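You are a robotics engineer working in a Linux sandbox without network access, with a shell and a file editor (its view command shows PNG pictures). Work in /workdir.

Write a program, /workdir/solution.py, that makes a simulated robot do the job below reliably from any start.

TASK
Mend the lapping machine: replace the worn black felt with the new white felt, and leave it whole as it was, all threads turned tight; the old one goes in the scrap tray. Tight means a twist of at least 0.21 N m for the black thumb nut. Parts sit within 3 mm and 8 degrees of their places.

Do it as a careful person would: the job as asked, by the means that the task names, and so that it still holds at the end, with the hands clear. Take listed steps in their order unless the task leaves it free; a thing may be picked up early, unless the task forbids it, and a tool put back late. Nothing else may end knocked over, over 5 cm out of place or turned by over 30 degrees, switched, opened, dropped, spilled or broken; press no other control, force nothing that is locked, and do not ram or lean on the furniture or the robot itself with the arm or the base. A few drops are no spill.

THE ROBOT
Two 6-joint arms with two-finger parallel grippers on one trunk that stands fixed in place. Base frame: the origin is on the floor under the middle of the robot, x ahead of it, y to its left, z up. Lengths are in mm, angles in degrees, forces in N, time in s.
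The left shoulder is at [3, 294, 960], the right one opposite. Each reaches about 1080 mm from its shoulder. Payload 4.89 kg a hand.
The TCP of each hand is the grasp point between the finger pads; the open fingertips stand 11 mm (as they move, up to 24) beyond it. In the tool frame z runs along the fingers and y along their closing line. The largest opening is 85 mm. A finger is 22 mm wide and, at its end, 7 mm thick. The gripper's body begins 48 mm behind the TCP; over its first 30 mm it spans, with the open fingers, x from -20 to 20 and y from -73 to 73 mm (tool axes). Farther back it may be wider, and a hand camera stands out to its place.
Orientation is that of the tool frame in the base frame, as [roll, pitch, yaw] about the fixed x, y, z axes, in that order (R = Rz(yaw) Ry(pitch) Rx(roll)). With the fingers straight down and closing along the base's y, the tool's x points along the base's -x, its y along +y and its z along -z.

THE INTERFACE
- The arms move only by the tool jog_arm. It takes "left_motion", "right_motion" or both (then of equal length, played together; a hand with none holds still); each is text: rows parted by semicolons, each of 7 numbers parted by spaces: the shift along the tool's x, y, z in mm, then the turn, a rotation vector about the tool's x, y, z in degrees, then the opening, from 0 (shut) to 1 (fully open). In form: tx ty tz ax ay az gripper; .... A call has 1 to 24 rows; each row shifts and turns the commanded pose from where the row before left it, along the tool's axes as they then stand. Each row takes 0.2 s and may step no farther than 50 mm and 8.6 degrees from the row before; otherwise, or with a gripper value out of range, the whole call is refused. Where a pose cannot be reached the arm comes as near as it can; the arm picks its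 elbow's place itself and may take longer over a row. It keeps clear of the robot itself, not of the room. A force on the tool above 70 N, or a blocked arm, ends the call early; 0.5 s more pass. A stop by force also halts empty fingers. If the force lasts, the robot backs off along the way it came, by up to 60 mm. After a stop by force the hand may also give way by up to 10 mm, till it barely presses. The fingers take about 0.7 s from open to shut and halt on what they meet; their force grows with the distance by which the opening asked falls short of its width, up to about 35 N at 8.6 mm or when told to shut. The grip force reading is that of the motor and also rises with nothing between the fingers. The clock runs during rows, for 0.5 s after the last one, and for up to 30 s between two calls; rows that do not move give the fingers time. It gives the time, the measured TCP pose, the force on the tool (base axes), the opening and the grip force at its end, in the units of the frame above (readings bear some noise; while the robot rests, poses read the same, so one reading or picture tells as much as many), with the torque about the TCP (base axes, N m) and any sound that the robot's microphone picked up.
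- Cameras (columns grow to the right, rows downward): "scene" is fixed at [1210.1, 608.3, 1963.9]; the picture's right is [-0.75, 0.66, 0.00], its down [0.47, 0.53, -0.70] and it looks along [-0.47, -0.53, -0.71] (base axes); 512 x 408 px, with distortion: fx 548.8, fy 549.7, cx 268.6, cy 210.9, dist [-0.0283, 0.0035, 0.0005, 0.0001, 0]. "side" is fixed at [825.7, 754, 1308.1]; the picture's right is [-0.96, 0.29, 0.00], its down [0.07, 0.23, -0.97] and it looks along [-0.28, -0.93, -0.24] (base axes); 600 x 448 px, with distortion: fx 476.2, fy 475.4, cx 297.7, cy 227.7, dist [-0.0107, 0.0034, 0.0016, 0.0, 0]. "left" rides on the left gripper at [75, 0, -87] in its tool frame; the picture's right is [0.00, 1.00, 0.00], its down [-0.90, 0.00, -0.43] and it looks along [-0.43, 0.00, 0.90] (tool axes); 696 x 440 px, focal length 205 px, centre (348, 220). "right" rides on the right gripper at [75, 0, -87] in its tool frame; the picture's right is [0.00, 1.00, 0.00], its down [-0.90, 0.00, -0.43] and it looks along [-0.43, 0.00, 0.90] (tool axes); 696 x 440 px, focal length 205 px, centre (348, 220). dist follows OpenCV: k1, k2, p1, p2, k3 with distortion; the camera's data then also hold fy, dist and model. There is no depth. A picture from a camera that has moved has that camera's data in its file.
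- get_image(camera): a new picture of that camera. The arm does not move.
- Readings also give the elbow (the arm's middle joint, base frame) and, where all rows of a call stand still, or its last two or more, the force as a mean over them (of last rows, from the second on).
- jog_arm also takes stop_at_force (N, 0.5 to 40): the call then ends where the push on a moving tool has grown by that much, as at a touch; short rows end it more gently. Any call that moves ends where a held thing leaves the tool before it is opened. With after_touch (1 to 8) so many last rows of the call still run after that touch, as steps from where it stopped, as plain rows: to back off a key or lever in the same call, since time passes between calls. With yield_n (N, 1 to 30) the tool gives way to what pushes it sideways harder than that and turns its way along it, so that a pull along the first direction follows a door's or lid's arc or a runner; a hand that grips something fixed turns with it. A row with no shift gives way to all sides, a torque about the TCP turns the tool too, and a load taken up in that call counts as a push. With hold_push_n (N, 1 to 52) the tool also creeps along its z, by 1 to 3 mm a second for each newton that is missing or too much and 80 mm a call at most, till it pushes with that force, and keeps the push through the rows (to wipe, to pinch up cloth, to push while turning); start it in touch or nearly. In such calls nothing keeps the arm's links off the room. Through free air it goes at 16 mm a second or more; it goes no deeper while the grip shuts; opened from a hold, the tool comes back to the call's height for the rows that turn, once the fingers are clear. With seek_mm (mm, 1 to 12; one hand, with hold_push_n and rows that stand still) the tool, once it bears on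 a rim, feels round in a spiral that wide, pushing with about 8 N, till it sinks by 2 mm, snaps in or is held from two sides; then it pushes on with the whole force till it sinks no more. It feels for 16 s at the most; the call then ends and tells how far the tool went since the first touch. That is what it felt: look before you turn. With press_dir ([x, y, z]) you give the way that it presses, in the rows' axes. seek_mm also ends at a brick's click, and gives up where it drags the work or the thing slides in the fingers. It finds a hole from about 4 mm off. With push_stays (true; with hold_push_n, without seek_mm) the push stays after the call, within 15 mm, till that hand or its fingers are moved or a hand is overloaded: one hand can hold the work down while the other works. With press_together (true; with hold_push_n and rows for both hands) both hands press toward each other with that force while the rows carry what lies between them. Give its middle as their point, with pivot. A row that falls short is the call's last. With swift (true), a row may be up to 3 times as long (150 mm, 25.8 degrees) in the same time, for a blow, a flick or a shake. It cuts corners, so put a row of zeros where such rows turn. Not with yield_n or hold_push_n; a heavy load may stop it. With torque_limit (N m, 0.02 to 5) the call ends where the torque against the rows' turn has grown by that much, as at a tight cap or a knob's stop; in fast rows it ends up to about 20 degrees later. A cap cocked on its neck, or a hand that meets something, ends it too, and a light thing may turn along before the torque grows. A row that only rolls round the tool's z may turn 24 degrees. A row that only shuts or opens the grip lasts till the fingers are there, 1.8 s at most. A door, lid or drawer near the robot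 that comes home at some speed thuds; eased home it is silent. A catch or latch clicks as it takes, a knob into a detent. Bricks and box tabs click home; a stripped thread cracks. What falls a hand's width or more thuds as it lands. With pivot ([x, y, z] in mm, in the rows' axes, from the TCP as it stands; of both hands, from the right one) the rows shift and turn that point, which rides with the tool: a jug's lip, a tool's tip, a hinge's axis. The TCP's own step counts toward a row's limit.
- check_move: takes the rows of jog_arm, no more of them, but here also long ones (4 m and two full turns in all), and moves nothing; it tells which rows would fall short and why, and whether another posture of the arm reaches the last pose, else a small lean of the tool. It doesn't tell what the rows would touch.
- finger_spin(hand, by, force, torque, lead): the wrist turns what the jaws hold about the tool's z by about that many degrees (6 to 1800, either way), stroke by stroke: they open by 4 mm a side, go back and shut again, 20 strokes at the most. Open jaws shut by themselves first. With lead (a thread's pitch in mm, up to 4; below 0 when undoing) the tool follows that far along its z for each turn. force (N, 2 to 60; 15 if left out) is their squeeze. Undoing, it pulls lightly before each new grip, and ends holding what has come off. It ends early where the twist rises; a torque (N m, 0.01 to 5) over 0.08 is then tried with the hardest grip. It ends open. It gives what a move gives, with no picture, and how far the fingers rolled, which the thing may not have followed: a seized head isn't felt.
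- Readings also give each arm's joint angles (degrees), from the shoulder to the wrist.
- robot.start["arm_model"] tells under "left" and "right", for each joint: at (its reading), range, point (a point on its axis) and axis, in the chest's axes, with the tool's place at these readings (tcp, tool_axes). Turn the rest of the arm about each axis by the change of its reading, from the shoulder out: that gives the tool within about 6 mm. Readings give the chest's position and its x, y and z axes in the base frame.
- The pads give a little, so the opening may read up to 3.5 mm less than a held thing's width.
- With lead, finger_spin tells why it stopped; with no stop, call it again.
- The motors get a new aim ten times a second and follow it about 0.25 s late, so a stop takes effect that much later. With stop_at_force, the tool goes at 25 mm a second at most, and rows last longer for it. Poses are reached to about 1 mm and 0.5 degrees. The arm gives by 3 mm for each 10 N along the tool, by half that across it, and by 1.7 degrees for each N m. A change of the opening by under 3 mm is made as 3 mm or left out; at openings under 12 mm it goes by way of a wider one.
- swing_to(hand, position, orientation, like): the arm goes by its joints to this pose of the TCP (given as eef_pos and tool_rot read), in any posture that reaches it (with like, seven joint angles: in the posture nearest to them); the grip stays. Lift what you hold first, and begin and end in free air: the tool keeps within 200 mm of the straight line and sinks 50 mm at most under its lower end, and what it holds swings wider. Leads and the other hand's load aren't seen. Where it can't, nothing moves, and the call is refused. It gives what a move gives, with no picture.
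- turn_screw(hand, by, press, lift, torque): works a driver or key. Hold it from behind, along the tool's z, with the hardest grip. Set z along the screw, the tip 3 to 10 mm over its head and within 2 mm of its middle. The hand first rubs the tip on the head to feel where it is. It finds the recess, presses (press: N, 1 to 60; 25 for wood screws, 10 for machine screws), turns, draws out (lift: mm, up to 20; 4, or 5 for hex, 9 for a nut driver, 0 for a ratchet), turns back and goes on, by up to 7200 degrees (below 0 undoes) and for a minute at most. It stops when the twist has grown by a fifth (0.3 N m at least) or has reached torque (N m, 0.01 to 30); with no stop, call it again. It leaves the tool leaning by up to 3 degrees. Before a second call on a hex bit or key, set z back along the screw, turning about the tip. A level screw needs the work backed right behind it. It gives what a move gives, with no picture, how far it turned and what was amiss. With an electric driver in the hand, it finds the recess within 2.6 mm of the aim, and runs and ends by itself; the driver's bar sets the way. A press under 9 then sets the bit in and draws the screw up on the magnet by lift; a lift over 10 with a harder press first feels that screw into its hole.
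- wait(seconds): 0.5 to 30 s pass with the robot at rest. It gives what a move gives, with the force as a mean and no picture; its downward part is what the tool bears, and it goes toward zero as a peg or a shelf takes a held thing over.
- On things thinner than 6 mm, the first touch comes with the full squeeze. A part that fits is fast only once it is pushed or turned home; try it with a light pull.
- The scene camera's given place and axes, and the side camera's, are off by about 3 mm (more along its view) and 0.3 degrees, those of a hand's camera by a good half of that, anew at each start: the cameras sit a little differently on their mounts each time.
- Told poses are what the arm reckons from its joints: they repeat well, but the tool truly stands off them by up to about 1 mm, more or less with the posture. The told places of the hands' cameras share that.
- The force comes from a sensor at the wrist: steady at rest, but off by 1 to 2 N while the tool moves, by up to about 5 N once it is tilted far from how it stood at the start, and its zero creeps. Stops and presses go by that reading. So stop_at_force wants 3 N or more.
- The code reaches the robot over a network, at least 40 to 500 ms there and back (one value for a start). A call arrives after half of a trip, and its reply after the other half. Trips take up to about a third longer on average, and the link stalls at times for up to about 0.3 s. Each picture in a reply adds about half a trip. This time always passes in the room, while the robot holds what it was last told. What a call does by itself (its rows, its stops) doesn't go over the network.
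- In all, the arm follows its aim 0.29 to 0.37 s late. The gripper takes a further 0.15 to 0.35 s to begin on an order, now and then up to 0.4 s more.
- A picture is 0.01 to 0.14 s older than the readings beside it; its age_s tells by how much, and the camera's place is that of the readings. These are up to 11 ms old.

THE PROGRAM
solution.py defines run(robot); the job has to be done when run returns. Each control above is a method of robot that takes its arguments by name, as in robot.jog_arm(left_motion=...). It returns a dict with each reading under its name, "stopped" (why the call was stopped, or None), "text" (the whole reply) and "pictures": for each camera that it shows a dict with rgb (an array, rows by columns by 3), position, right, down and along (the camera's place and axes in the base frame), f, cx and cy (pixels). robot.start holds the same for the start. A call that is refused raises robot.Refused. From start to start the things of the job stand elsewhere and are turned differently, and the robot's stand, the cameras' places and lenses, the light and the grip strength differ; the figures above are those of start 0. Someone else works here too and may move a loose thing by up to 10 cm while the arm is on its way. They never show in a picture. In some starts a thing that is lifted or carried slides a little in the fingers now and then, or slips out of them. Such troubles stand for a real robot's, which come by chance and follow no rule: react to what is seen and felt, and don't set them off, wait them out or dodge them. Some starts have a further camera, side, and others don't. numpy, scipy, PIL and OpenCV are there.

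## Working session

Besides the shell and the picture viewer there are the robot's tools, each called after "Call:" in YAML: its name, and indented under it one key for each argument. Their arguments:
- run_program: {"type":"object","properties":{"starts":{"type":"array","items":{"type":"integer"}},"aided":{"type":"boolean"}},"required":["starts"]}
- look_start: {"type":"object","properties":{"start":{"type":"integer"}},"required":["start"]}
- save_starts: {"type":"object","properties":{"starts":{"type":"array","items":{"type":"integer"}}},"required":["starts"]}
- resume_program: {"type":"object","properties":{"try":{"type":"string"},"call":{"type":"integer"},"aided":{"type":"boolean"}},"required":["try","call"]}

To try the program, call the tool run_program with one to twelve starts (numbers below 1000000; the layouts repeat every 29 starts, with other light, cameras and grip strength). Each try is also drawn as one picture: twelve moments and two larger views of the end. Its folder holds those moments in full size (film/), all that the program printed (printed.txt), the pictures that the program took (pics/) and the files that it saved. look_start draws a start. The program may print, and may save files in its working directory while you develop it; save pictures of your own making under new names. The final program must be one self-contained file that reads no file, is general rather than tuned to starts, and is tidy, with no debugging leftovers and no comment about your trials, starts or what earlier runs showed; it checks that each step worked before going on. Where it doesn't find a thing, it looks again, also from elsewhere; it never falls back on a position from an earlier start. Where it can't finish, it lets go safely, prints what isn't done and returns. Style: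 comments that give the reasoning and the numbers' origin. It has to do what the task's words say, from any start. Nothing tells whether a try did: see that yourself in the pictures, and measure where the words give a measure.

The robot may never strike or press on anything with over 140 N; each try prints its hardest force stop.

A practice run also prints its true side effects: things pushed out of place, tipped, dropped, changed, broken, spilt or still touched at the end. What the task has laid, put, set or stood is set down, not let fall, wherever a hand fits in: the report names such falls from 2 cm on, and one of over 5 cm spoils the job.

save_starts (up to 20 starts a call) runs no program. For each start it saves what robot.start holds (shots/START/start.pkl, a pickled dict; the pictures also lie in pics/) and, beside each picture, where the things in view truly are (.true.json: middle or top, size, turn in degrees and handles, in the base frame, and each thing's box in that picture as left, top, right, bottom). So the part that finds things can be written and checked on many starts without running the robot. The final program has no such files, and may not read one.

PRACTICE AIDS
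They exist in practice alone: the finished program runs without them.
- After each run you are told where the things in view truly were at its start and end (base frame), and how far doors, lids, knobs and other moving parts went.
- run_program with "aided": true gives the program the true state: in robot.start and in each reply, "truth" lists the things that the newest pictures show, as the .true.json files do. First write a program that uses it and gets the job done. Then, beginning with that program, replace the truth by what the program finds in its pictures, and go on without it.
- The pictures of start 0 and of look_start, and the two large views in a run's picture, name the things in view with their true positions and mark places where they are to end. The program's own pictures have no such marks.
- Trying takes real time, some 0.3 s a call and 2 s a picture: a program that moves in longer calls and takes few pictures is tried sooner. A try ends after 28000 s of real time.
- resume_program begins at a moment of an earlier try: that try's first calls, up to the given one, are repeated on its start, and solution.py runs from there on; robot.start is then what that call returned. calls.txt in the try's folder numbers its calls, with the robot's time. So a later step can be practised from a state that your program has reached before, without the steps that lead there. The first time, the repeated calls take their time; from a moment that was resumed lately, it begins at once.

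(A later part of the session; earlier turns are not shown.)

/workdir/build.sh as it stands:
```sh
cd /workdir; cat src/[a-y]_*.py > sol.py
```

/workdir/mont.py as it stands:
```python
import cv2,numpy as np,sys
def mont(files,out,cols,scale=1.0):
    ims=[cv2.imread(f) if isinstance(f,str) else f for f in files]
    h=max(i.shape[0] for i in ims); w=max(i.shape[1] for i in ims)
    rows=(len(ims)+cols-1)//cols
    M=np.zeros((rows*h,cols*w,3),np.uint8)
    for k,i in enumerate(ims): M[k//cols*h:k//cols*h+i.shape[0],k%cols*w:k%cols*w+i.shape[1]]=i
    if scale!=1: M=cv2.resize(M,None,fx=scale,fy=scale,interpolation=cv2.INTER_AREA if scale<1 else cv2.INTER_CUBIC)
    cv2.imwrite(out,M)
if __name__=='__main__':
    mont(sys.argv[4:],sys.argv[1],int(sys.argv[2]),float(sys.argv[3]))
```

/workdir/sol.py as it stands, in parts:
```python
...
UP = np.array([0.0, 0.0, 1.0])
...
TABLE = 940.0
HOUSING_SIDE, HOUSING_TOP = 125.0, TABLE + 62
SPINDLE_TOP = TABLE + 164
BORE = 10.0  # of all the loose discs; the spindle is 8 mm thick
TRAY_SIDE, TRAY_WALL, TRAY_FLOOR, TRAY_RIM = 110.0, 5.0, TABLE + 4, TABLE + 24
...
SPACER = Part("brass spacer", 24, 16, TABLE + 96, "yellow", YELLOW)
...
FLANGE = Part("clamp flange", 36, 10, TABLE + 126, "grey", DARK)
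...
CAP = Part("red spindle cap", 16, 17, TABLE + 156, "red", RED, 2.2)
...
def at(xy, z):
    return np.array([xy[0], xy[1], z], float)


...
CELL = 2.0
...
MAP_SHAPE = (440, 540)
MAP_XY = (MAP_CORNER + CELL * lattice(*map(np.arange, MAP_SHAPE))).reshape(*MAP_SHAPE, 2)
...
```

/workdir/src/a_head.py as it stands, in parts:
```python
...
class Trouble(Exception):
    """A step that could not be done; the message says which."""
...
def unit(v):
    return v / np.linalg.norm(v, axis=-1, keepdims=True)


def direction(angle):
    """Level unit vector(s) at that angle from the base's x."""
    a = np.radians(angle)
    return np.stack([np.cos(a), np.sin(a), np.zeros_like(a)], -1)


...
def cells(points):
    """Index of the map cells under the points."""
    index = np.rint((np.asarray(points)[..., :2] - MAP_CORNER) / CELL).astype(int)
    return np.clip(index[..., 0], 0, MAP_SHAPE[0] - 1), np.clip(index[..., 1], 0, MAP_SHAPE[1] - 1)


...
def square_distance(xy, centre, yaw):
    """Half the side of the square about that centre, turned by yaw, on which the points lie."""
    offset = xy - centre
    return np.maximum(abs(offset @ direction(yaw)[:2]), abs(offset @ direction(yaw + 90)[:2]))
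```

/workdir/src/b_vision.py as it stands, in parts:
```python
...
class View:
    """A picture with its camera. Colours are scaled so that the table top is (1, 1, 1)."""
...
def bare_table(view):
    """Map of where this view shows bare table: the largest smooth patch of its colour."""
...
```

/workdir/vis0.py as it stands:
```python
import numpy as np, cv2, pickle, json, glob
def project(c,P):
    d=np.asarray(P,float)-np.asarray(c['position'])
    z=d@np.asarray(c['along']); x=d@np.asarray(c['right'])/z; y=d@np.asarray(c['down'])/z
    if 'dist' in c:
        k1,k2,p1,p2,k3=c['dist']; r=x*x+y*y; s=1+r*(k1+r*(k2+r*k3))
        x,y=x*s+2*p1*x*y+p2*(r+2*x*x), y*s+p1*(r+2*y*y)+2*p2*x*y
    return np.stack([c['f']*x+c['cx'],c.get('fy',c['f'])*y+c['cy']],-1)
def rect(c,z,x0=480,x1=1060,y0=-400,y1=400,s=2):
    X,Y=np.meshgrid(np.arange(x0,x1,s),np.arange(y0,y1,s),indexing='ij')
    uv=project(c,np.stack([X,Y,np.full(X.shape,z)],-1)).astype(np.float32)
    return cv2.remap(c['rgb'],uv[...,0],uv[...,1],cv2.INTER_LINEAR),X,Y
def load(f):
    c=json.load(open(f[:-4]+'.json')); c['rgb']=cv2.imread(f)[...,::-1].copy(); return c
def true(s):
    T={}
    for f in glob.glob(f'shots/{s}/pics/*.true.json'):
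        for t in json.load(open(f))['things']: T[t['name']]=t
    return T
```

```bash
cd /workdir && cat solution.py && cat t3.py && cat shots/0/pics/*scene*.true.json | head -c 3500; ls runs/007_start8/pics runs/008_start8/pics runs/012_start0/pics | head -120
```

```text
import numpy as np, cv2, pickle
from scipy.spatial.transform import Rotation as Rot
def rot_of(rpy): return Rot.from_euler('xyz',rpy,degrees=True)
def down(yaw=0,pitch=0):
    return Rot.from_euler('z',yaw,degrees=True)*Rot.from_euler('y',-pitch,degrees=True)*rot_of([180,0,180])
def ext(w): return float(np.interp(w,[0,16,36,58,72,85],[24,24.1,22.8,19.1,15.5,10.8]))
class Arm:
    def __init__(s,robot,side):
        s.robot=robot; s.side=side; s.r=robot.start; s.g=min(1,s.r[side+'_width']/85) if s.r[side+'_finger_force']<5 else 0; s.sync()
    def sync(s): s.cp=s.p; s.cR=s.R
    @property
    def p(s): return np.array(s.r[s.side+'_eef_pos'])
    @property
    def R(s): return rot_of(s.r[s.side+'_tool_rot'])
    def jog(s,rows,**k):
        t=';'.join(' '.join('%.3f'%v for v in r) for r in rows)
        p0=s.cp.copy()
        s.r=s.robot.jog_arm(**{s.side+'_motion':t},**k)
        for r in rows:
            s.cp=s.cp+s.cR.apply(r[:3]); s.cR=s.cR*Rot.from_rotvec(r[3:6],degrees=True)
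        if s.r['stopped'] or 'hold_push_n' in k or 'out of reach' in s.r['text']: s.sync()
        return s.r
    def move(s,p,R=None,g=None,step=40,**k):
        R=s.cR if R is None else R
        if g is not None: s.g=g
        d=np.array(p)-s.cp; w=(s.cR.inv()*R).as_rotvec(degrees=True)
        n=max(1,int(np.ceil(max(np.linalg.norm(d)/step,np.linalg.norm(w)/8))))
        Rc=s.cR; rows=[]
        for i in range(n):
            rows.append([*Rc.inv().apply(d/n),*(w/n),s.g]); Rc=Rc*Rot.from_rotvec(w/n,degrees=True)
        for i in range(0,n,24):
            s.jog(rows[i:i+24],**k)
            if s.r['stopped']: break
        return s.r
    def grip(s,w): s.g=w/85; return s.jog([[0,0,0,0,0,0,s.g]])
    def spin(s,**k):
        s.r=s.robot.finger_spin(hand=s.side,**k); s.sync(); s.g=min(1,s.r[s.side+'_width']/85) if s.r[s.side+'_finger_force']<5 else 0
    def show(s,tag=''):
        r=s.r; k=s.side
        extra=[l for l in r['text'].split('\n') if not l.startswith(('left_','right_','chest','time_s','right joints allow','left joints allow'))]
        print(tag,'t',r['time_s'],r[k+'_eef_pos'],r[k+'_tool_rot'],'F',r[k+'_ft_force'],'M',r[k+'_moment'],'w',r[k+'_width'],r[k+'_finger_force'],'j6',r[k+'_joint angles'][6],' | '.join(e[:260] for e in extra))
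    def look(s,*names,cam=None):
        r=s.robot.get_image(camera=cam or s.side)
        if 'truth' in r:
            T=truth(r)
            for n in T:
                if any(k in n for k in names): print('   truth',n,T[n].get('centre'),T[n].get('yaw'),T[n].get('tilt'))
        return r
def truth(r): return {t['name']:t for t in r['truth']} if isinstance(r['truth'],list) else r['truth']
def run(robot):
    T=truth(robot.start); m=np.array(T['lapping machine']['centre'][:2])
    pickle.dump(T,open('truth.pkl','wb'))
    l=Arm(robot,'left'); l.move([400,480,1250],down())
    a=Arm(robot,'right')
    hd=np.degrees(np.arctan2(m[1]+420,m[0]-60)-np.arcsin(134/np.hypot(m[0]-60,m[1]+420)))
    a.move([m[0]-110,m[1]+130,1150],down(0,15)); a.look()
    a.move([*m,1145],down(hd))
    for y in (-120,0,120):
        a.move([*m,1140],down(hd+y)); a.look()
    a.move([*m,1140],down(hd))
    if 'white felt' in T:
        f=np.array(T['white felt']['centre'][:2]); u=f-[60,-420]; u/=np.linalg.norm(u); hd=np.degrees(np.arctan2(u[1],u[0]))-9
        a.move([*(f-u*110),1140],down(hd,10)); a.move([*(f-u*40),1040],down(hd,10)); a.look()
        if 'truth' in a.r: print('felt',f,truth(robot.get_image(camera='scene')).get('white felt',{}).get('centre'))
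from sol import *; from vis0 import load,true; import pickle,time,glob
from mont import mont
np.set_printoptions(precision=2,suppress=True,linewidth=200)
ims=[]
def show(v,m,k=8,w=40):
    p=v.project(at(m,1003)).astype(int); im=cv2.resize(np.clip(v.image[p[1]-w:p[1]+w,p[0]-w:p[0]+w,::-1]*200,0,255).astype(np.uint8),(400,400),interpolation=cv2.INTER_NEAREST); ims.append(im)
    for r in (41,50,58.5,62):
        c=v.colours(rings(v,at(m,1002)[None],UP,r,0,np.array([-90,-45,0,45,90.]))[0])[0]; print('  ',r,*c)
for s in (17,39):
    d=pickle.load(open(f'shots/{s}/start.pkl','rb')); T=true(s); v=View(d['pictures']['scene']); print(s); show(v,T['lapping machine']['centre'])
    t=time.time(); find_round(v,PLATE,PLATE.seat); t1=time.time(); find_round(v,NEW_FELT,TABLE); t2=time.time(); find_tray(v); print(t1-t,t2-t1,time.time()-t2)
T=pickle.load(open(f'runs/012_start0/truth.pkl','rb')); m=np.array(T['lapping machine']['centre'][:2])
for f in sorted(glob.glob(f'runs/012_start0/pics/*right.png'))[2:4]:
    v=View(load(f)); print(find_round(v,PLATE,PLATE.seat,m,25),find_round(v,CAP,CAP.seat,m,6)); show(v,m,w=80)
mont(ims,'v/m1.png',4)
{"time_s": 0.0, "things": [{"name": "lapping machine", "centre": [814.0, -178.0, 1022.0], "size": [125.0, 125.0, 164.0], "yaw": -123.0, "tilt": 0, "foot_top_z": [940.0, 1104.0], "box": [147, 215, 204, 278]}, {"name": "white felt", "centre": [804.0, -47.0, 947.0], "size": [58.0, 58.0, 14.0], "yaw": -108.0, "tilt": 0, "foot_top_z": [940.0, 954.0], "box": [200, 275, 226, 299]}, {"name": "brass spacer", "centre": [814.0, -178.0, 1044.0], "size": [24.0, 24.0, 16.0], "yaw": -123.0, "tilt": 0, "foot_top_z": [1036.0, 1052.0]}, {"name": "yellow cotton mop", "centre": [814.0, -178.0, 1059.0], "size": [58.0, 58.0, 14.0], "yaw": -123.0, "tilt": 0, "foot_top_z":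 [1052.0, 1066.0], "box": [158, 214, 184, 236]}, {"name": "clamp flange", "centre": [814.0, -178.0, 1071.0], "size": [36.0, 36.0, 10.0], "yaw": -123.0, "tilt": 0, "foot_top_z": [1066.0, 1076.0], "box": [162, 215, 179, 228]}, {"name": "black thumb nut", "centre": [814.0, -178.0, 1083.0], "size": [30.0, 30.0, 15.0], "yaw": -123.0, "tilt": 0, "foot_top_z": [1076.0, 1091.0], "box": [162, 210, 177, 223]}, {"name": "red spindle cap", "centre": [814.0, -178.0, 1104.0], "size": [16.0, 16.0, 17.0], "yaw": -123.0, "tilt": 0, "foot_top_z": [1096.0, 1113.0], "box": [164, 206, 173, 215]}, {"name": "worn black felt", "centre": [814.0, -178.0, 1029.0], "size": [58.0, 58.0, 14.0], "yaw": -123.0, "tilt": 0, "foot_top_z": [1022.0, 1036.0], "box": [160, 227, 185, 244]}, {"name": "scrap tray", "top": [810.0, 144.0, 944.0], "size": [100.0, 100.0], "yaw": -114.0}]}runs/007_start8/pics:
106_right.json
106_right.png
108_right.json
108_right.png
114_right.json
114_right.png
116_right.json
116_right.png
119_right.json
119_right.png
121_right.json
121_right.png
124_right.json
124_right.png
126_right.json
126_right.png
132_right.json
132_right.png
134_right.json
134_right.png
137_right.json
137_right.png
139_right.json
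139_right.png
143_right.json
143_right.png
145_right.json
145_right.png
150_right.json
150_right.png
152_right.json
152_right.png
155_right.json
155_right.png
158_right.json
158_right.png
161_right.json
161_right.png
163_right.json
163_right.png
168_right.json
168_right.png
170_right.json
170_right.png
174_right.json
174_right.png
176_right.json
176_right.png
178_right.json
178_right.png
179_side.json
179_side.png
181_right.json
181_right.png
183_right.json
183_right.png

runs/008_start8/pics:
185_right.json
185_right.png
191_right.json
191_right.png
193_right.json
193_right.png
195_right.json
195_right.png
200_right.json
200_right.png
203_right.json
203_right.png
205_right.json
205_right.png
209_right.json
209_right.png
216_right.json
216_right.png
220_right.json
220_right.png
222_right.json
222_right.png
230_right.json
230_right.png
234_right.json
234_right.png
236_right.json
236_right.png
244_right.json
244_right.png
247_right.json
247_right.png
249_right.json
249_right.png
258_right.json
258_right.png
260_right.json
260_right.png

runs/012_start0/pics:
000_left.json
000_left.png
000_right.json
000_right.png
000_scene.json
000_scene.png
000_side.json
000_side.png
004_right.json
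004_right.png
008_right.json
008_right.png
010_right.json
010_right.png
013_right.json
013_right.png
018_right.json
018_right.png
019_scene.json
019_scene.png
```

View /workdir/start0/pics/000_side.png

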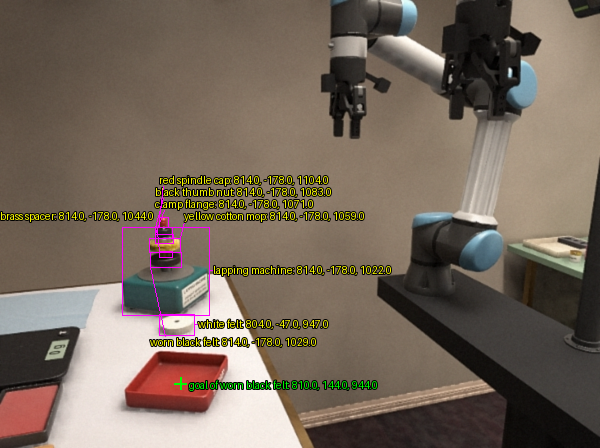

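View /workdir/start0/pics/000_scene.png

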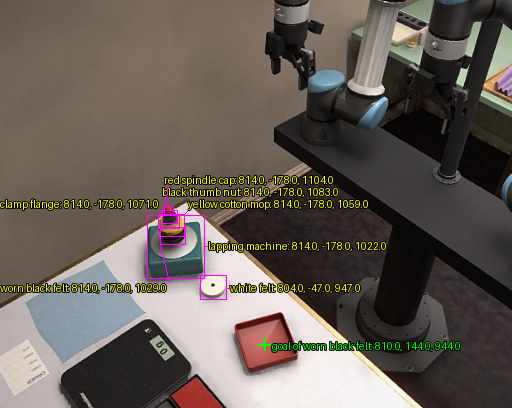

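```bash
cd /workdir && cat > t4.py <<'E'
from vis0 import *; from mont import mont
ims=[]
for s in range(29):
    d=pickle.load(open(f'shots/{s}/start.pkl','rb')); T=true(s); c=d['pictures']['scene']
    im,X,Y=rect(c,940,480,1080,-400,400,2.5); im=im[::-1,::-1,::-1].copy()
    P=lambda x,y:(int((400-y)/2.5),int((1080-x)/2.5))
    for r,col in ((865,(0,255,0)),(990,(0,255,255))): cv2.circle(im,P(60,-420),int(r/2.5),col,1)
    m=T['lapping machine']['centre']; cv2.circle(im,P(*m[:2]),3,(255,0,255),-1)
    cv2.putText(im,str(s),(3,20),0,0.7,(0,0,255),2); ims.append(im)
mont(ims[:15],'v/m1.png',5); mont(ims[15:],'v/m2.png',5)
E
python3 t4.py
```

```text
(no output)
```

View /workdir/v/m1.png

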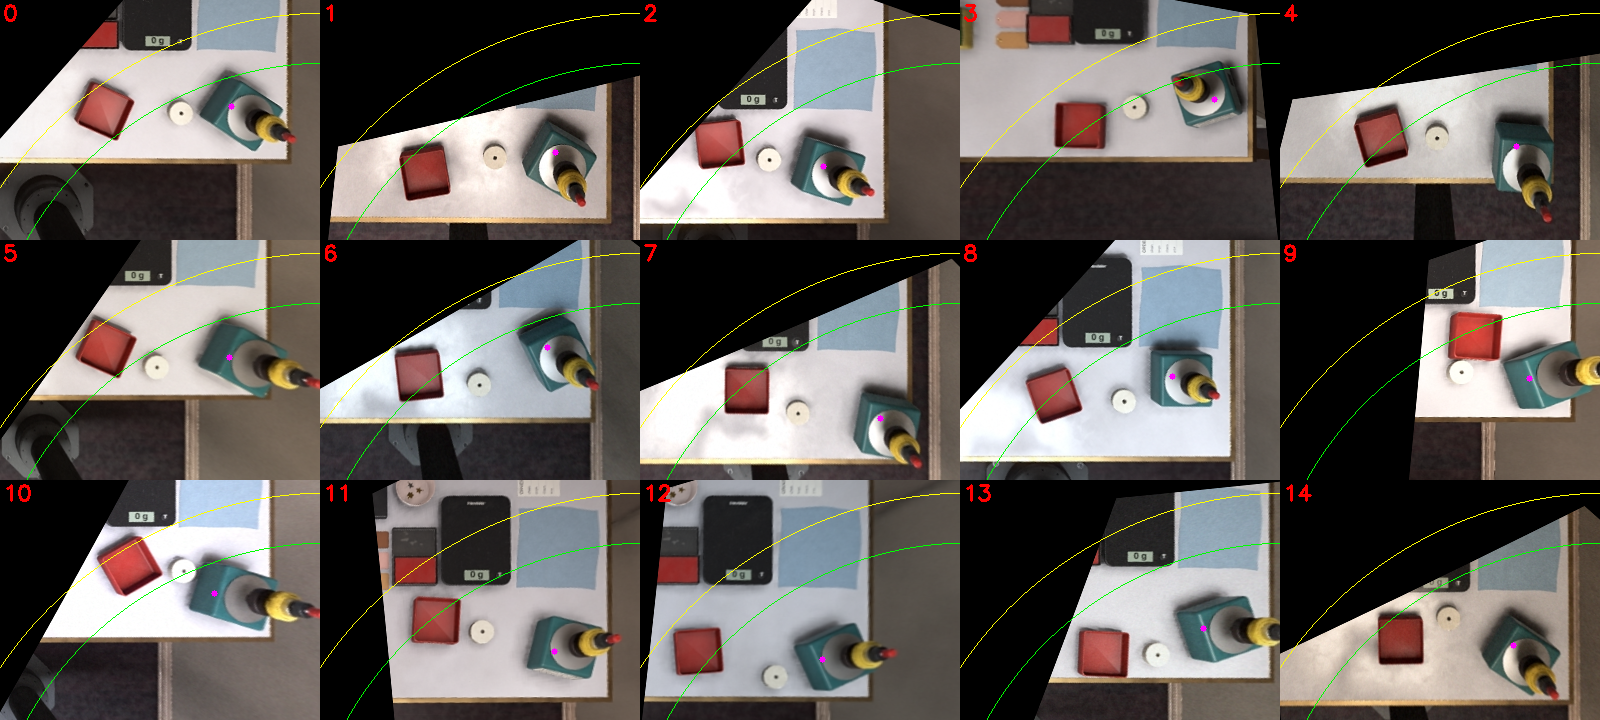

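View /workdir/v/m2.png

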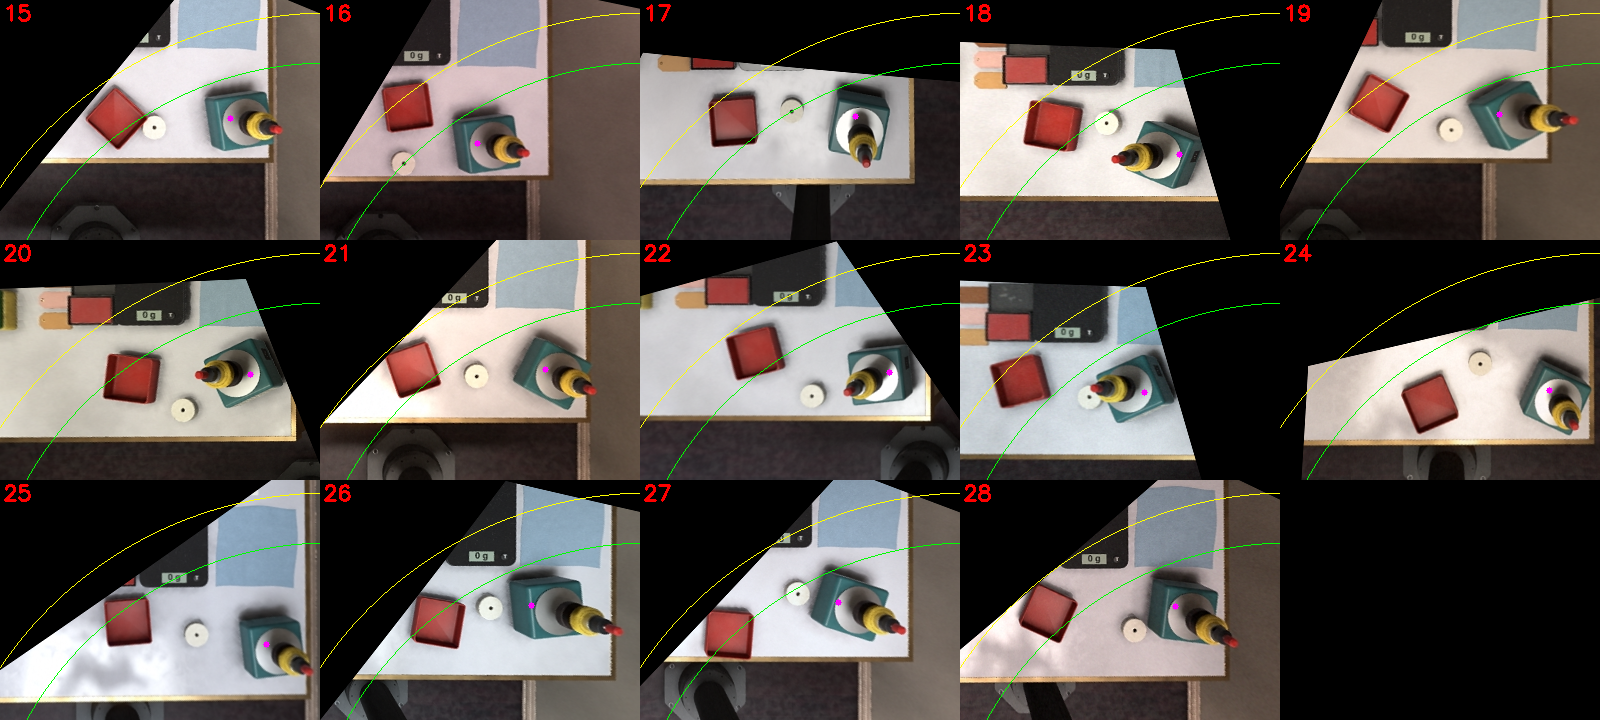

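```bash
cd /workdir && python3 - <<'E'
import pickle,numpy as np
np.set_printoptions(precision=1,suppress=True,linewidth=200)
A=[]
for s in range(40):
    d=pickle.load(open(f'shots/{s}/start.pkl','rb'))
    A.append(np.r_[d['chest position'],d['right_eef_pos'],np.array(d['right_tool_rot'])%360,d['left_eef_pos'],np.array(d['left_tool_rot'])%360,d['right_joint angles'][6]])
A=np.array(A); A[:,7]=(A[:,7]+180)%360-180; A[:,13]=(A[:,13]+180)%360-180
print(A.min(0)); print(A.max(0)); print(d['arm_model']['right']); print([k for k in d]); print(d['pictures']['right'].keys())
E
grep -h "stopped\|ended\|heard" -r runs/00[5-9]*/printed.txt runs/01[01]*/printed.txt | sed 's/.*j6 [-0-9.]* //' | cut -c1-330 | sed 's/[0-9.-]\+/N/g' | sort | uniq -c | sort -rn | head -20
```

```text
[  -0.2   -0.3  959.8  331.9 -379.4 1266.8  179.9   -0.1  179.9  353.2   22.  1267.3  179.9   -0.1  179.9  -15.6]
[   0.3    0.2  960.2  474.6  -97.2 1362.4  180.1    0.2  180.1  430.7  223.  1339.3  180.2    0.1  180.3   28.5]
{'at': [21.91, -9.22, 0.0, 69.28, 60.17, 89.9, 21.92], 'range': [[-170.0, 170.0], [-95.0, 112.0], [0.0, 0.0], [2.0, 164.0], [-66.0, 273.0], [-170.0, 170.0], [-175.0, 175.0]], 'point': [[60.0, -420.0, 0.0], [8.5, -292.0, 0.0], [8.5, -292.0, 0.0], [-5.8, -438.9, 419.5], [309.3, -312.2, 615.2], [262.0, -194.3, 615.2], [354.9, -156.8, 515.4]], 'axis': [[0.0, 0.0, 1.0], [-0.3731, 0.9278, 0.0], [0.0, 0.0, 0.0], [-0.3731, 0.9278, 0.0], [0.3731, -0.9278, 0.0], [-0.9278, -0.3731, -0.002], [0.0012, 0.0024, -1.0]], 'slides': [False, False, False, False, False, False, False], 'tcp': [355.0, -156.5, 373.3], 'tool_axes': [[-1.0, 0.0002, -0.0012], [0.0002, 1.0, 0.0024], [0.0012, 0.0024, -1.0]]}
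['stopped', 'text', 'time_s', 'left_eef_pos', 'left_tool_rot', 'left_ft_force', 'left_moment', 'left_width', 'left_finger_force', 'left_joint angles', 'left_elbow', 'right_eef_pos', 'right_tool_rot', 'right_ft_force', 'right_moment', 'right_width', 'right_finger_force', 'right_joint angles', 'right_elbow', 'chest position', 'chest axes', 'pictures', 'arm_model']
dict_keys(['position', 'right', 'down', 'along', 'f', 'cx', 'cy', 'age_s', 'rgb'])
     16 stopped in row N (right hand): the force on the tool changed by as much as was asked; the commanded pose now lies on the row's line, as far along as the tool got
      3 the right tool went since the first touch: [N, N, N] | stopped in row N (right hand): it sank and bears again, or is held from two sides; the commanded pose is now the measured one
      3    seek xy [N N] bot N F [N, N, N] [N, N, N] ['the right tool went since the first touch: [N, N, N]', 'heard: snap', 'stopped in row N (right hand): it sank and bears again, or is held from two sides; the com']
      2 touch [N, N] xy [N N] bot N F [N, N, N] [N, N, N] ['stopped in row N (right hand): the force on the tool changed by as much as was asked; the ']
      2 touch [N, N] xy [N  N] bot N F [N, N, N] [N, N, N] ['stopped in row N (right hand): the force on the tool changed by as much as was asked; the ']
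      2 stopped in row N (right hand): the torque grew by the amount asked; the commanded pose is now the measured one
      2    seek xy [N  N] bot N F [N, N, N] [N, N, N] ['the right tool went since the first touch: [N, N, N]', 'heard: snap', 'stopped in row N (right hand): it sank and bears again, or is held from two sides; the com']
      2    off xy [N N] bot N F [N, N, N] [N, N, N] ['heard: pop']
      2    off xy [ N N] bot N F [N, N, N] [N, N, N] ['heard: pop']
      1 touch [N, N] xy [ N N] bot N F [N, N, N] [N, N, N] ['stopped in row N (right hand): the force on the tool changed by as much as was asked; the ']
      1 touch [N, N] xy [ N  N] bot N F [N, N, N] [N, N, N] ['stopped in row N (right hand): the force on the tool changed by as much as was asked; the ']
      1    press xy [N  N] bot N F [N, N, N] [N, N, N] ['heard: snap']
      1    off xy [N N ] bot N F [N, N, N] [N, N, N] ['heard: pop']
      1    off xy [N  N] bot N F [N, N, N] [N, N, N] ['heard: pop']
```

```bash
cd /workdir && cat > src/c_plan.py <<'E'


# -------------------------------------------------------------------------------- planning
# A pose is [x, y, z, yaw, tilt]. The fingers point down, tipped by tilt toward the direction
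# yaw, and they close level, across that direction. The camera trails behind them.

# The right arm, from robot.start["arm_model"].
SHOULDER = np.array([60.0, -420.0, 960.0])
UPPER_ARM, FOREARM, SIDE_STEP, WRIST_STEP, WRIST_TO_TCP = 425.0, 392.0, 134.0, 100.0, 242.0
ROLL_LIMIT = 165.0  # the last joint ends at 175

# The hand behind its fingers as balls (x, y, z, radius) in the tool frame: body, camera, cable box.
HAND_BODY = [(0, 0, -88, 42), (0, 0, -125, 45), (0, 0, -170, 45), (0, 0, -210, 48),
             (75, 0, -87, 24), (55, 0, -112, 20), (-48, 0, -90, 24), (-48, 0, -115, 24)]

JAW_PLAY = 7.0  # between a part and each open finger
HOVER = 42.0  # so far over the table, fingers and load clear the tray and the other things on it
CLUTTER_TOP = TABLE + 28  # whatever is not seen to be bare table is taken to be this high


def raised(pose, by):
    return pose + np.multiply.outer(by, [0, 0, 1, 0, 0])


def tool_axes(pose):
    """Rows x, y, z of the tool frame."""
    ahead, left = direction(pose[..., 3]), direction(pose[..., 3] + 90)
    cos, sin = np.cos(np.radians(pose[..., 4:])), np.sin(np.radians(pose[..., 4:]))
    return np.stack([-cos * ahead - sin * UP, left, sin * ahead - cos * UP], -2)


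def fingertips(opening):
    """How far the fingertips stand beyond the TCP; they swing forward as they shut."""
    return np.interp(opening, [16, 36, 58, 72, 85], [24.1, 22.8, 19.1, 15.5, 10.8])


def grip_offset(part, tilt):
    """The part's place in the tool frame when it is held at that tilt."""
    sin, cos = np.sin(np.radians(tilt)), np.cos(np.radians(tilt))
    # The lowest corner of the fingers (11 mm off their middle) keeps just above the underside,
    # and tilted fingers reach a little past the middle so that the pads bear on the widest place.
    gap = {FLANGE: 1.5, SPACER: 3.0, CAP: 2.5}.get(part, 2.0)
    ahead, up = 10 * sin, gap + 11 * sin
    return np.array([ahead * cos + up * sin, 0, fingertips(part.diameter) + up * cos - ahead * sin])


def holding_pose(place, offset, yaw, tilt):
    """The pose(s) at which a thing that has this offset in the tool frame is at the place."""
    pose = np.zeros(np.shape(yaw) + (5,))
    pose[..., 3], pose[..., 4] = yaw, tilt
    pose[..., :3] = place - offset @ tool_axes(pose)
    return pose


def heading(point):
    """Direction of the right arm's plane when its wrist is over the point."""
    offset = point[..., :2] - SHOULDER[:2]
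    aside = np.arcsin(np.minimum(SIDE_STEP / np.linalg.norm(offset, axis=-1), 1))
    return np.degrees(np.arctan2(offset[..., 1], offset[..., 0]) - aside)


def arm(pose):
    """Points along the wrist and forearm, and how far the pose is within reach (below 0: beyond)."""
    along = tool_axes(pose)[..., 2, :]
    wrist = pose[..., :3] - WRIST_TO_TCP * along
    left = direction(heading(wrist) + 90)
    bend = wrist - WRIST_STEP * unit(np.cross(along, left))
    end = bend - SIDE_STEP * left
    stretch = np.linalg.norm(end - SHOULDER, axis=-1, keepdims=True)
    out = (end - SHOULDER) / stretch
    foot = (UPPER_ARM ** 2 - FOREARM ** 2 + stretch ** 2) / (2 * stretch)
    elbow = SHOULDER + foot * out + np.sqrt(np.maximum(UPPER_ARM ** 2 - foot ** 2, 0)) * np.cross(out, left)
    points = [wrist, bend, (bend + end) / 2] + [end + k * (elbow - end) for k in (0, 0.17, 0.34)]
    slack = np.minimum(UPPER_ARM + FOREARM - 6 - stretch[..., 0],
                       ROLL_LIMIT - abs(heading(wrist) - pose[..., 3]))
    return np.stack(points, -2), slack


def balls(pose, opening):
    """Centres and radii of balls that fill the fingers, the hand, the wrist and the forearm."""
    tip, inner = fingertips(opening), opening / 2
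    finger = [(x, inner + 3.5, tip - back, 5.0) for x in (-6, 6) for back in (5, 14, 23)]
    finger += [(0, inner + 10, tip - 40, 15), (0, inner + 20, tip - 53, 16),
               (0, inner / 2 + 42, -58, 19), (0, 55, -82, 20)]
    hand = np.vstack([finger, np.multiply(finger, [1, -1, 1, 1]), HAND_BODY])
    links = arm(pose)[0]
    centres = pose[..., None, :3] + hand[:, :3] @ tool_axes(pose)
    return np.concatenate([centres, links], -2), np.r_[hand[:, 3], np.full(links.shape[-2], 56.0)]


def distance_map(mask):
    """How far each map cell lies inside the mask."""
    return CELL * cv2.distanceTransform(mask.astype(np.uint8), cv2.DIST_L2, 5)


class Bench:
    """What is known of the bench, and the choice of grips and paths that follows from it."""

    def __init__(self, spindle):
        self.spindle, self.housing_yaw = np.array(spindle[:2]), None
        self.tray, self.tray_yaw = None, 0.0
        self.places = {}  # of the parts on the spindle and on the table
        self.to_edge = self.to_clutter = None

    def on_spindle(self, part):
        return at(self.spindle, part.seat)

    def solids(self, xy):
        """For each known thing: itself, how far the points are beside it, and its top."""
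        from_spindle = np.linalg.norm(xy - self.spindle, axis=-1)
        if self.housing_yaw is None:
            yield "housing", from_spindle - HOUSING_SIDE / np.sqrt(2), HOUSING_TOP + 2
        else:
            yield ("housing", square_distance(xy, self.spindle, self.housing_yaw) - HOUSING_SIDE / 2,
                   HOUSING_TOP + 2)
        yield "spindle", from_spindle - BORE / 2, SPINDLE_TOP
        if self.tray is not None:
            wall = square_distance(xy, self.tray, self.tray_yaw) - (TRAY_SIDE - TRAY_WALL) / 2
            yield "tray", abs(wall) - TRAY_WALL / 2, TRAY_RIM
        for part, place in self.places.items():
            yield part, np.linalg.norm(xy - place[:2], axis=-1) - part.radius, place[2] + part.height

    def map_table(self, views):
        """Note where the table is bare, and where there may be something else on it."""
        bare = np.any([bare_table(view) for view in views], 0)
        known = np.zeros(MAP_SHAPE, bool)
        for _, beside, _ in self.solids(MAP_XY):
            known |= beside < 12  # with its shadow
        if self.tray is not None:
            known |= square_distance(MAP_XY, self.tray, self.tray_yaw) < TRAY_SIDE / 2
        # Nearer to the robot than all the bare table there is only air.
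        front = MAP_XY[bare][:, 0].min() if bare.any() else -np.inf
        before = MAP_XY[..., 0] < front
        self.to_edge = distance_map((bare | known) & ~before)
        self.to_clutter = distance_map(bare | known | (MAP_XY[..., 0] < front + 16))

    def room(self, poses, opening, load=None, skip=()):
        """The least gap between the robot, with its load (part, offset), and the things on the bench."""
        centres, radii = balls(poses, opening)
        widths = np.zeros_like(radii)
        if load:  # a held part counts as a level disc at its underside
            place = poses[..., :3] + load[1] @ tool_axes(poses)
            centres = np.concatenate([centres, place[..., None, :]], -2)
            radii, widths = np.r_[radii, 0], np.r_[widths, load[0].radius]
        solids = list(self.solids(centres[..., :2]))
        if self.to_clutter is not None:
            solids.append(("clutter", self.to_clutter[cells(centres)], CLUTTER_TOP))
        gaps = [np.hypot(np.maximum(beside - widths, 0), np.maximum(centres[..., 2] - top, 0))
                for thing, beside, top in solids if thing not in skip]
        return (np.min(gaps, 0) - radii).min(-1)

    def grips(self, part, places, offset, tilt, skip=()):
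        """The best pose for taking or leaving the part at each of the places, with its room and merit."""
        turn = np.arange(-150.0, 151, 10) if tilt == 0 else np.arange(-80.0, 81, 8)
        poses = holding_pose(places[:, None], offset, heading(places)[:, None] + turn, tilt)
        slack = np.minimum(arm(poses)[1], arm(raised(poses, HOVER))[1])
        room = np.full(slack.shape, -np.inf)
        room[slack > 0] = np.min([self.room(raised(poses[slack > 0], lift), part.diameter + 2 * JAW_PLAY,
                                            skip=(part, *skip)) for lift in (0, HOVER / 2)], 0)
        merit = np.minimum(room, 14) + 0.3 * np.minimum(slack, 15) - 0.02 * abs(turn)
        best = np.arange(len(places)), merit.argmax(1)
        return poses[best], room[best], merit[best]

    def parking(self, part, tilts, offset=None, keep_free=None):
        """A pose for leaving the part on the bare table, or None. keep_free: balls to stay out of."""
        xy = MAP_XY[::5, ::5].reshape(-1, 2)
        edge = self.to_edge[cells(xy)] - part.radius
        apart = np.min([beside for thing, beside, _ in self.solids(xy) if thing is not part], 0)
        if self.tray is not None:
            apart[square_distance(xy, self.tray, self.tray_yaw) < TRAY_SIDE / 2] = 0
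        for centre, radius in keep_free or ():
            if centre[2] - radius < TABLE + part.height:
                apart = np.minimum(apart, np.linalg.norm(xy - centre[:2], axis=1) - radius)
        apart = apart - part.radius
        # Well in from the edge, apart from other things, and no longer a carry than need be.
        worth = (0.3 * np.minimum(edge, 30) + 0.4 * np.minimum(apart, 20)
                 - 0.02 * np.linalg.norm(xy - self.spindle, axis=1))
        best = (None, -np.inf)
        for tilt in tilts:
            held = grip_offset(part, tilt) if offset is None else offset
            places = np.column_stack([xy, np.full(len(xy), TABLE)])
            reached = arm(raised(holding_pose(places, held, heading(places), tilt), HOVER))[1] > -10
            fit = np.flatnonzero((edge > 4) & (apart > 5) & reached)
            fit = fit[np.argsort(-worth[fit])[:150]]
            if len(fit):
                poses, room, merit = self.grips(part, places[fit], held, tilt)
                merit = np.where(room > 3, merit + worth[fit] - 0.2 * tilt, -np.inf)
                if merit.max() > best[1]:
                    best = (poses[merit.argmax()], merit.max())
        return best[0]

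    def route(self, start, goal, opening, load=None):
        """Poses to go through, in straight lines, that keep the robot in reach and off everything.

        Beginning with up, across and down, two corners are shaken about at random, ever more
        finely, and the cheapest path is kept each time.
        """
        def rate(corners):
            ends = [np.broadcast_to(pose, (len(corners), 1, 5)) for pose in (start, goal)]
            knots = np.concatenate([ends[0], corners, ends[1]], 1)
            legs = np.diff(knots, axis=1)
            length = np.linalg.norm(legs * [1, 1, 1, 1.2, 2], axis=-1, keepdims=True)
            poses = knots[:, :-1, None] + np.linspace(0, 1, 14)[:, None] * legs[:, :, None]
            room, slack = self.room(poses, opening, load), arm(poses)[1]
            trouble = (np.maximum(22 - room, 0) / 6) ** 2 + np.maximum(4 - slack, 0)
            if load and self.to_edge is not None:  # should it slip, it had better not land on the floor
                trouble = trouble + np.maximum(20 - self.to_edge[cells(poses)], 0) / 20
            return (length * (1 + trouble)).sum((1, 2)), room.min((1, 2)), slack.min((1, 2))

        ends = np.array([start, goal])
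        least_room = min(self.room(ends, opening, load).min() - 1.5, 5)
        least_slack = min(arm(ends)[1].min() - 2, 0)
        straight = start + np.outer([1 / 3, 2 / 3], goal - start)
        _, room, slack = rate(straight[None])
        if room[0] > min(self.room(ends, opening, load).min() - 1, 20) and slack[0] > least_slack:
            return [goal]
        random = np.random.default_rng(0)
        corners = raised(ends, ends[:, 2].max() - ends[:, 2])
        for spread in (90, 70, 50, 35, 25, 15, 8) * 3:
            trials = corners + spread * random.normal(size=(60, 2, 5)) * [1, 1, 0.7, 0.4, 0 if load else 0.1]
            trials[0] = corners
            trials[..., 2] = np.maximum(trials[..., 2], ends[:, 2].min())
            trials[..., 4] = np.clip(trials[..., 4], 0, max(ends[:, 4].max(), 30))
            cost, room, slack = rate(trials)
            best = cost.argmin()
            corners = trials[best]
            if spread == 8 and room[best] > least_room and slack[best] > least_slack:
                return [*corners, goal]
        raise Trouble("there is no clear way for the arm")
E
cat > src/d_hand.py <<'E'


# ---------------------------------------------------------------------------------- moving

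class Hand:
    """One arm. jog_arm moves relative to the commanded pose, so that pose is kept track of here."""

    def __init__(self, robot, side):
        self.robot, self.side, self.reply = robot, side, robot.start
        self.opening = min(self.read("width"), 85.0)
        self.load = None  # (part, its place in the tool frame)
        self.mount = np.zeros(6)
        self.pose = np.zeros(5)
        self.rebase()

    def read(self, name):
        return np.array(self.reply[f"{self.side}_{name}"], float)

    def rebase(self):
        """Take the measured pose for the commanded one."""
        self.axes = Rotation.from_euler("xyz", self.read("tool_rot"), degrees=True).as_matrix().T
        yaw = np.degrees(np.arctan2(-self.axes[1, 0], self.axes[1, 1]))
        # The last joint tells how often the wrist has gone round.
        rough = self.read("joint angles")[0] - self.read("joint angles")[-1]
        yaw = rough + (yaw - rough + 180) % 360 - 180
        self.pose = np.r_[self.read("eef_pos"), yaw, np.degrees(np.arcsin(self.axes[2] @ direction(yaw)))]

    @property
    def span(self):
        """The gap between the fingers."""
        return self.load[0].diameter if self.load else self.opening

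    @property
    def load_place(self):
        return self.read("eef_pos") + self.load[1] @ self.axes

    def jog(self, poses, **options):
        """One call through the poses. Returns whether it ran to its end."""
        rows, position, axes = [], self.pose[:3], self.axes
        for pose in poses:
            turn = Rotation.from_matrix(axes @ tool_axes(pose).T).as_rotvec(degrees=True)
            rows.append([*axes @ (pose[:3] - position), *turn, self.opening / 85])
            position, axes = pose[:3], tool_axes(pose)
        text = "; ".join(" ".join(f"{value:.3f}" for value in row) for row in rows)
        self.reply = self.robot.jog_arm(**{f"{self.side}_motion": text}, **options)
        self.pose, self.axes = np.array(poses[-1]), axes
        astray = np.linalg.norm(self.read("eef_pos") - position) > 8
        if self.reply["stopped"] or astray or "hold_push_n" in options:
            self.rebase()
        return not self.reply["stopped"] and not astray

    def move(self, goal, step=None, **options):
        """Go straight to the pose: by even steps of the given length, or else easing in and out."""
        change = goal - self.pose
        shift, turn = np.linalg.norm(change[:3]), np.hypot(*change[3:])
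        if step:
            share = np.linspace(0, 1, int(max(shift / step, turn / 8)) + 2)[1:]
        else:  # the middle rows are 1.57 times the mean; a row may be 50 mm and 8.6 degrees
            count = int(max(shift / 28, turn / 5.2, np.sqrt(shift) / 2.5)) + 1
            share = (1 - np.cos(np.linspace(0, np.pi, count + 1)[1:])) / 2
        poses = self.pose + np.outer(share, change)
        return all(self.jog(poses[first:first + 24], **options) for first in range(0, len(poses), 24))

    def roll(self, by, rise=0.0, **options):
        """Turn the upright hand about its axis; such rows may be 24 degrees each."""
        share = np.linspace(0, 1, int(abs(by) / 23) + 2)[1:]
        return self.jog(self.pose + np.outer(share, [0, 0, rise, by, 0]), **options)

    def settle(self, goal):
        """Go to the pose and make up for what the joints' friction has left over."""
        self.move(goal)
        for _ in range(2):
            self.rebase()
            off = np.linalg.norm((goal - self.pose)[:3]) > 0.35 or abs(self.axes - tool_axes(goal)).max() > 0.004
            if not off:
                break
            self.jog([goal, goal])
        self.pose, self.axes = np.array(goal), tool_axes(goal)

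    def feel(self, rise, step, force):
        """Go up or down till a touch. Returns how far the hand was from the end of that way."""
        goal = raised(self.pose, rise)
        if self.move(goal, step, stop_at_force=force):
            return 0.0
        # After a touch the commanded pose stays on the line of the rows.
        short = self.pose[2] - goal[2]
        self.pose, self.axes = raised(goal, short), tool_axes(goal)
        return abs(short)

    def seek(self, force, width):
        """Feel round for the hole, pressing straight down, and push home."""
        self.jog([self.pose, self.pose], hold_push_n=force, seek_mm=width,
                 press_dir=[float(value) for value in self.axes @ -UP])

    def open(self, opening):
        self.opening, self.load = min(opening, 85.0), None
        self.jog([self.pose])

    def shut_on(self, part, offset):
        """Shut the fingers. Returns whether they have met something of the part's size."""
        self.opening, self.load = 0.0, (part, offset)
        self.jog([self.pose])
        return self.holds()

    def holds(self):
        # The pads give, so the opening may read up to 3.5 mm too little.
        return self.load is not None and -3.5 < self.read("width") - self.load[0].diameter < 2

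    def look(self):
        return View(self.robot.get_image(camera=self.side)["pictures"][self.side], self.mount)
E
sh build.sh; python3 -c "import sol"
```

```text
(no output)
```

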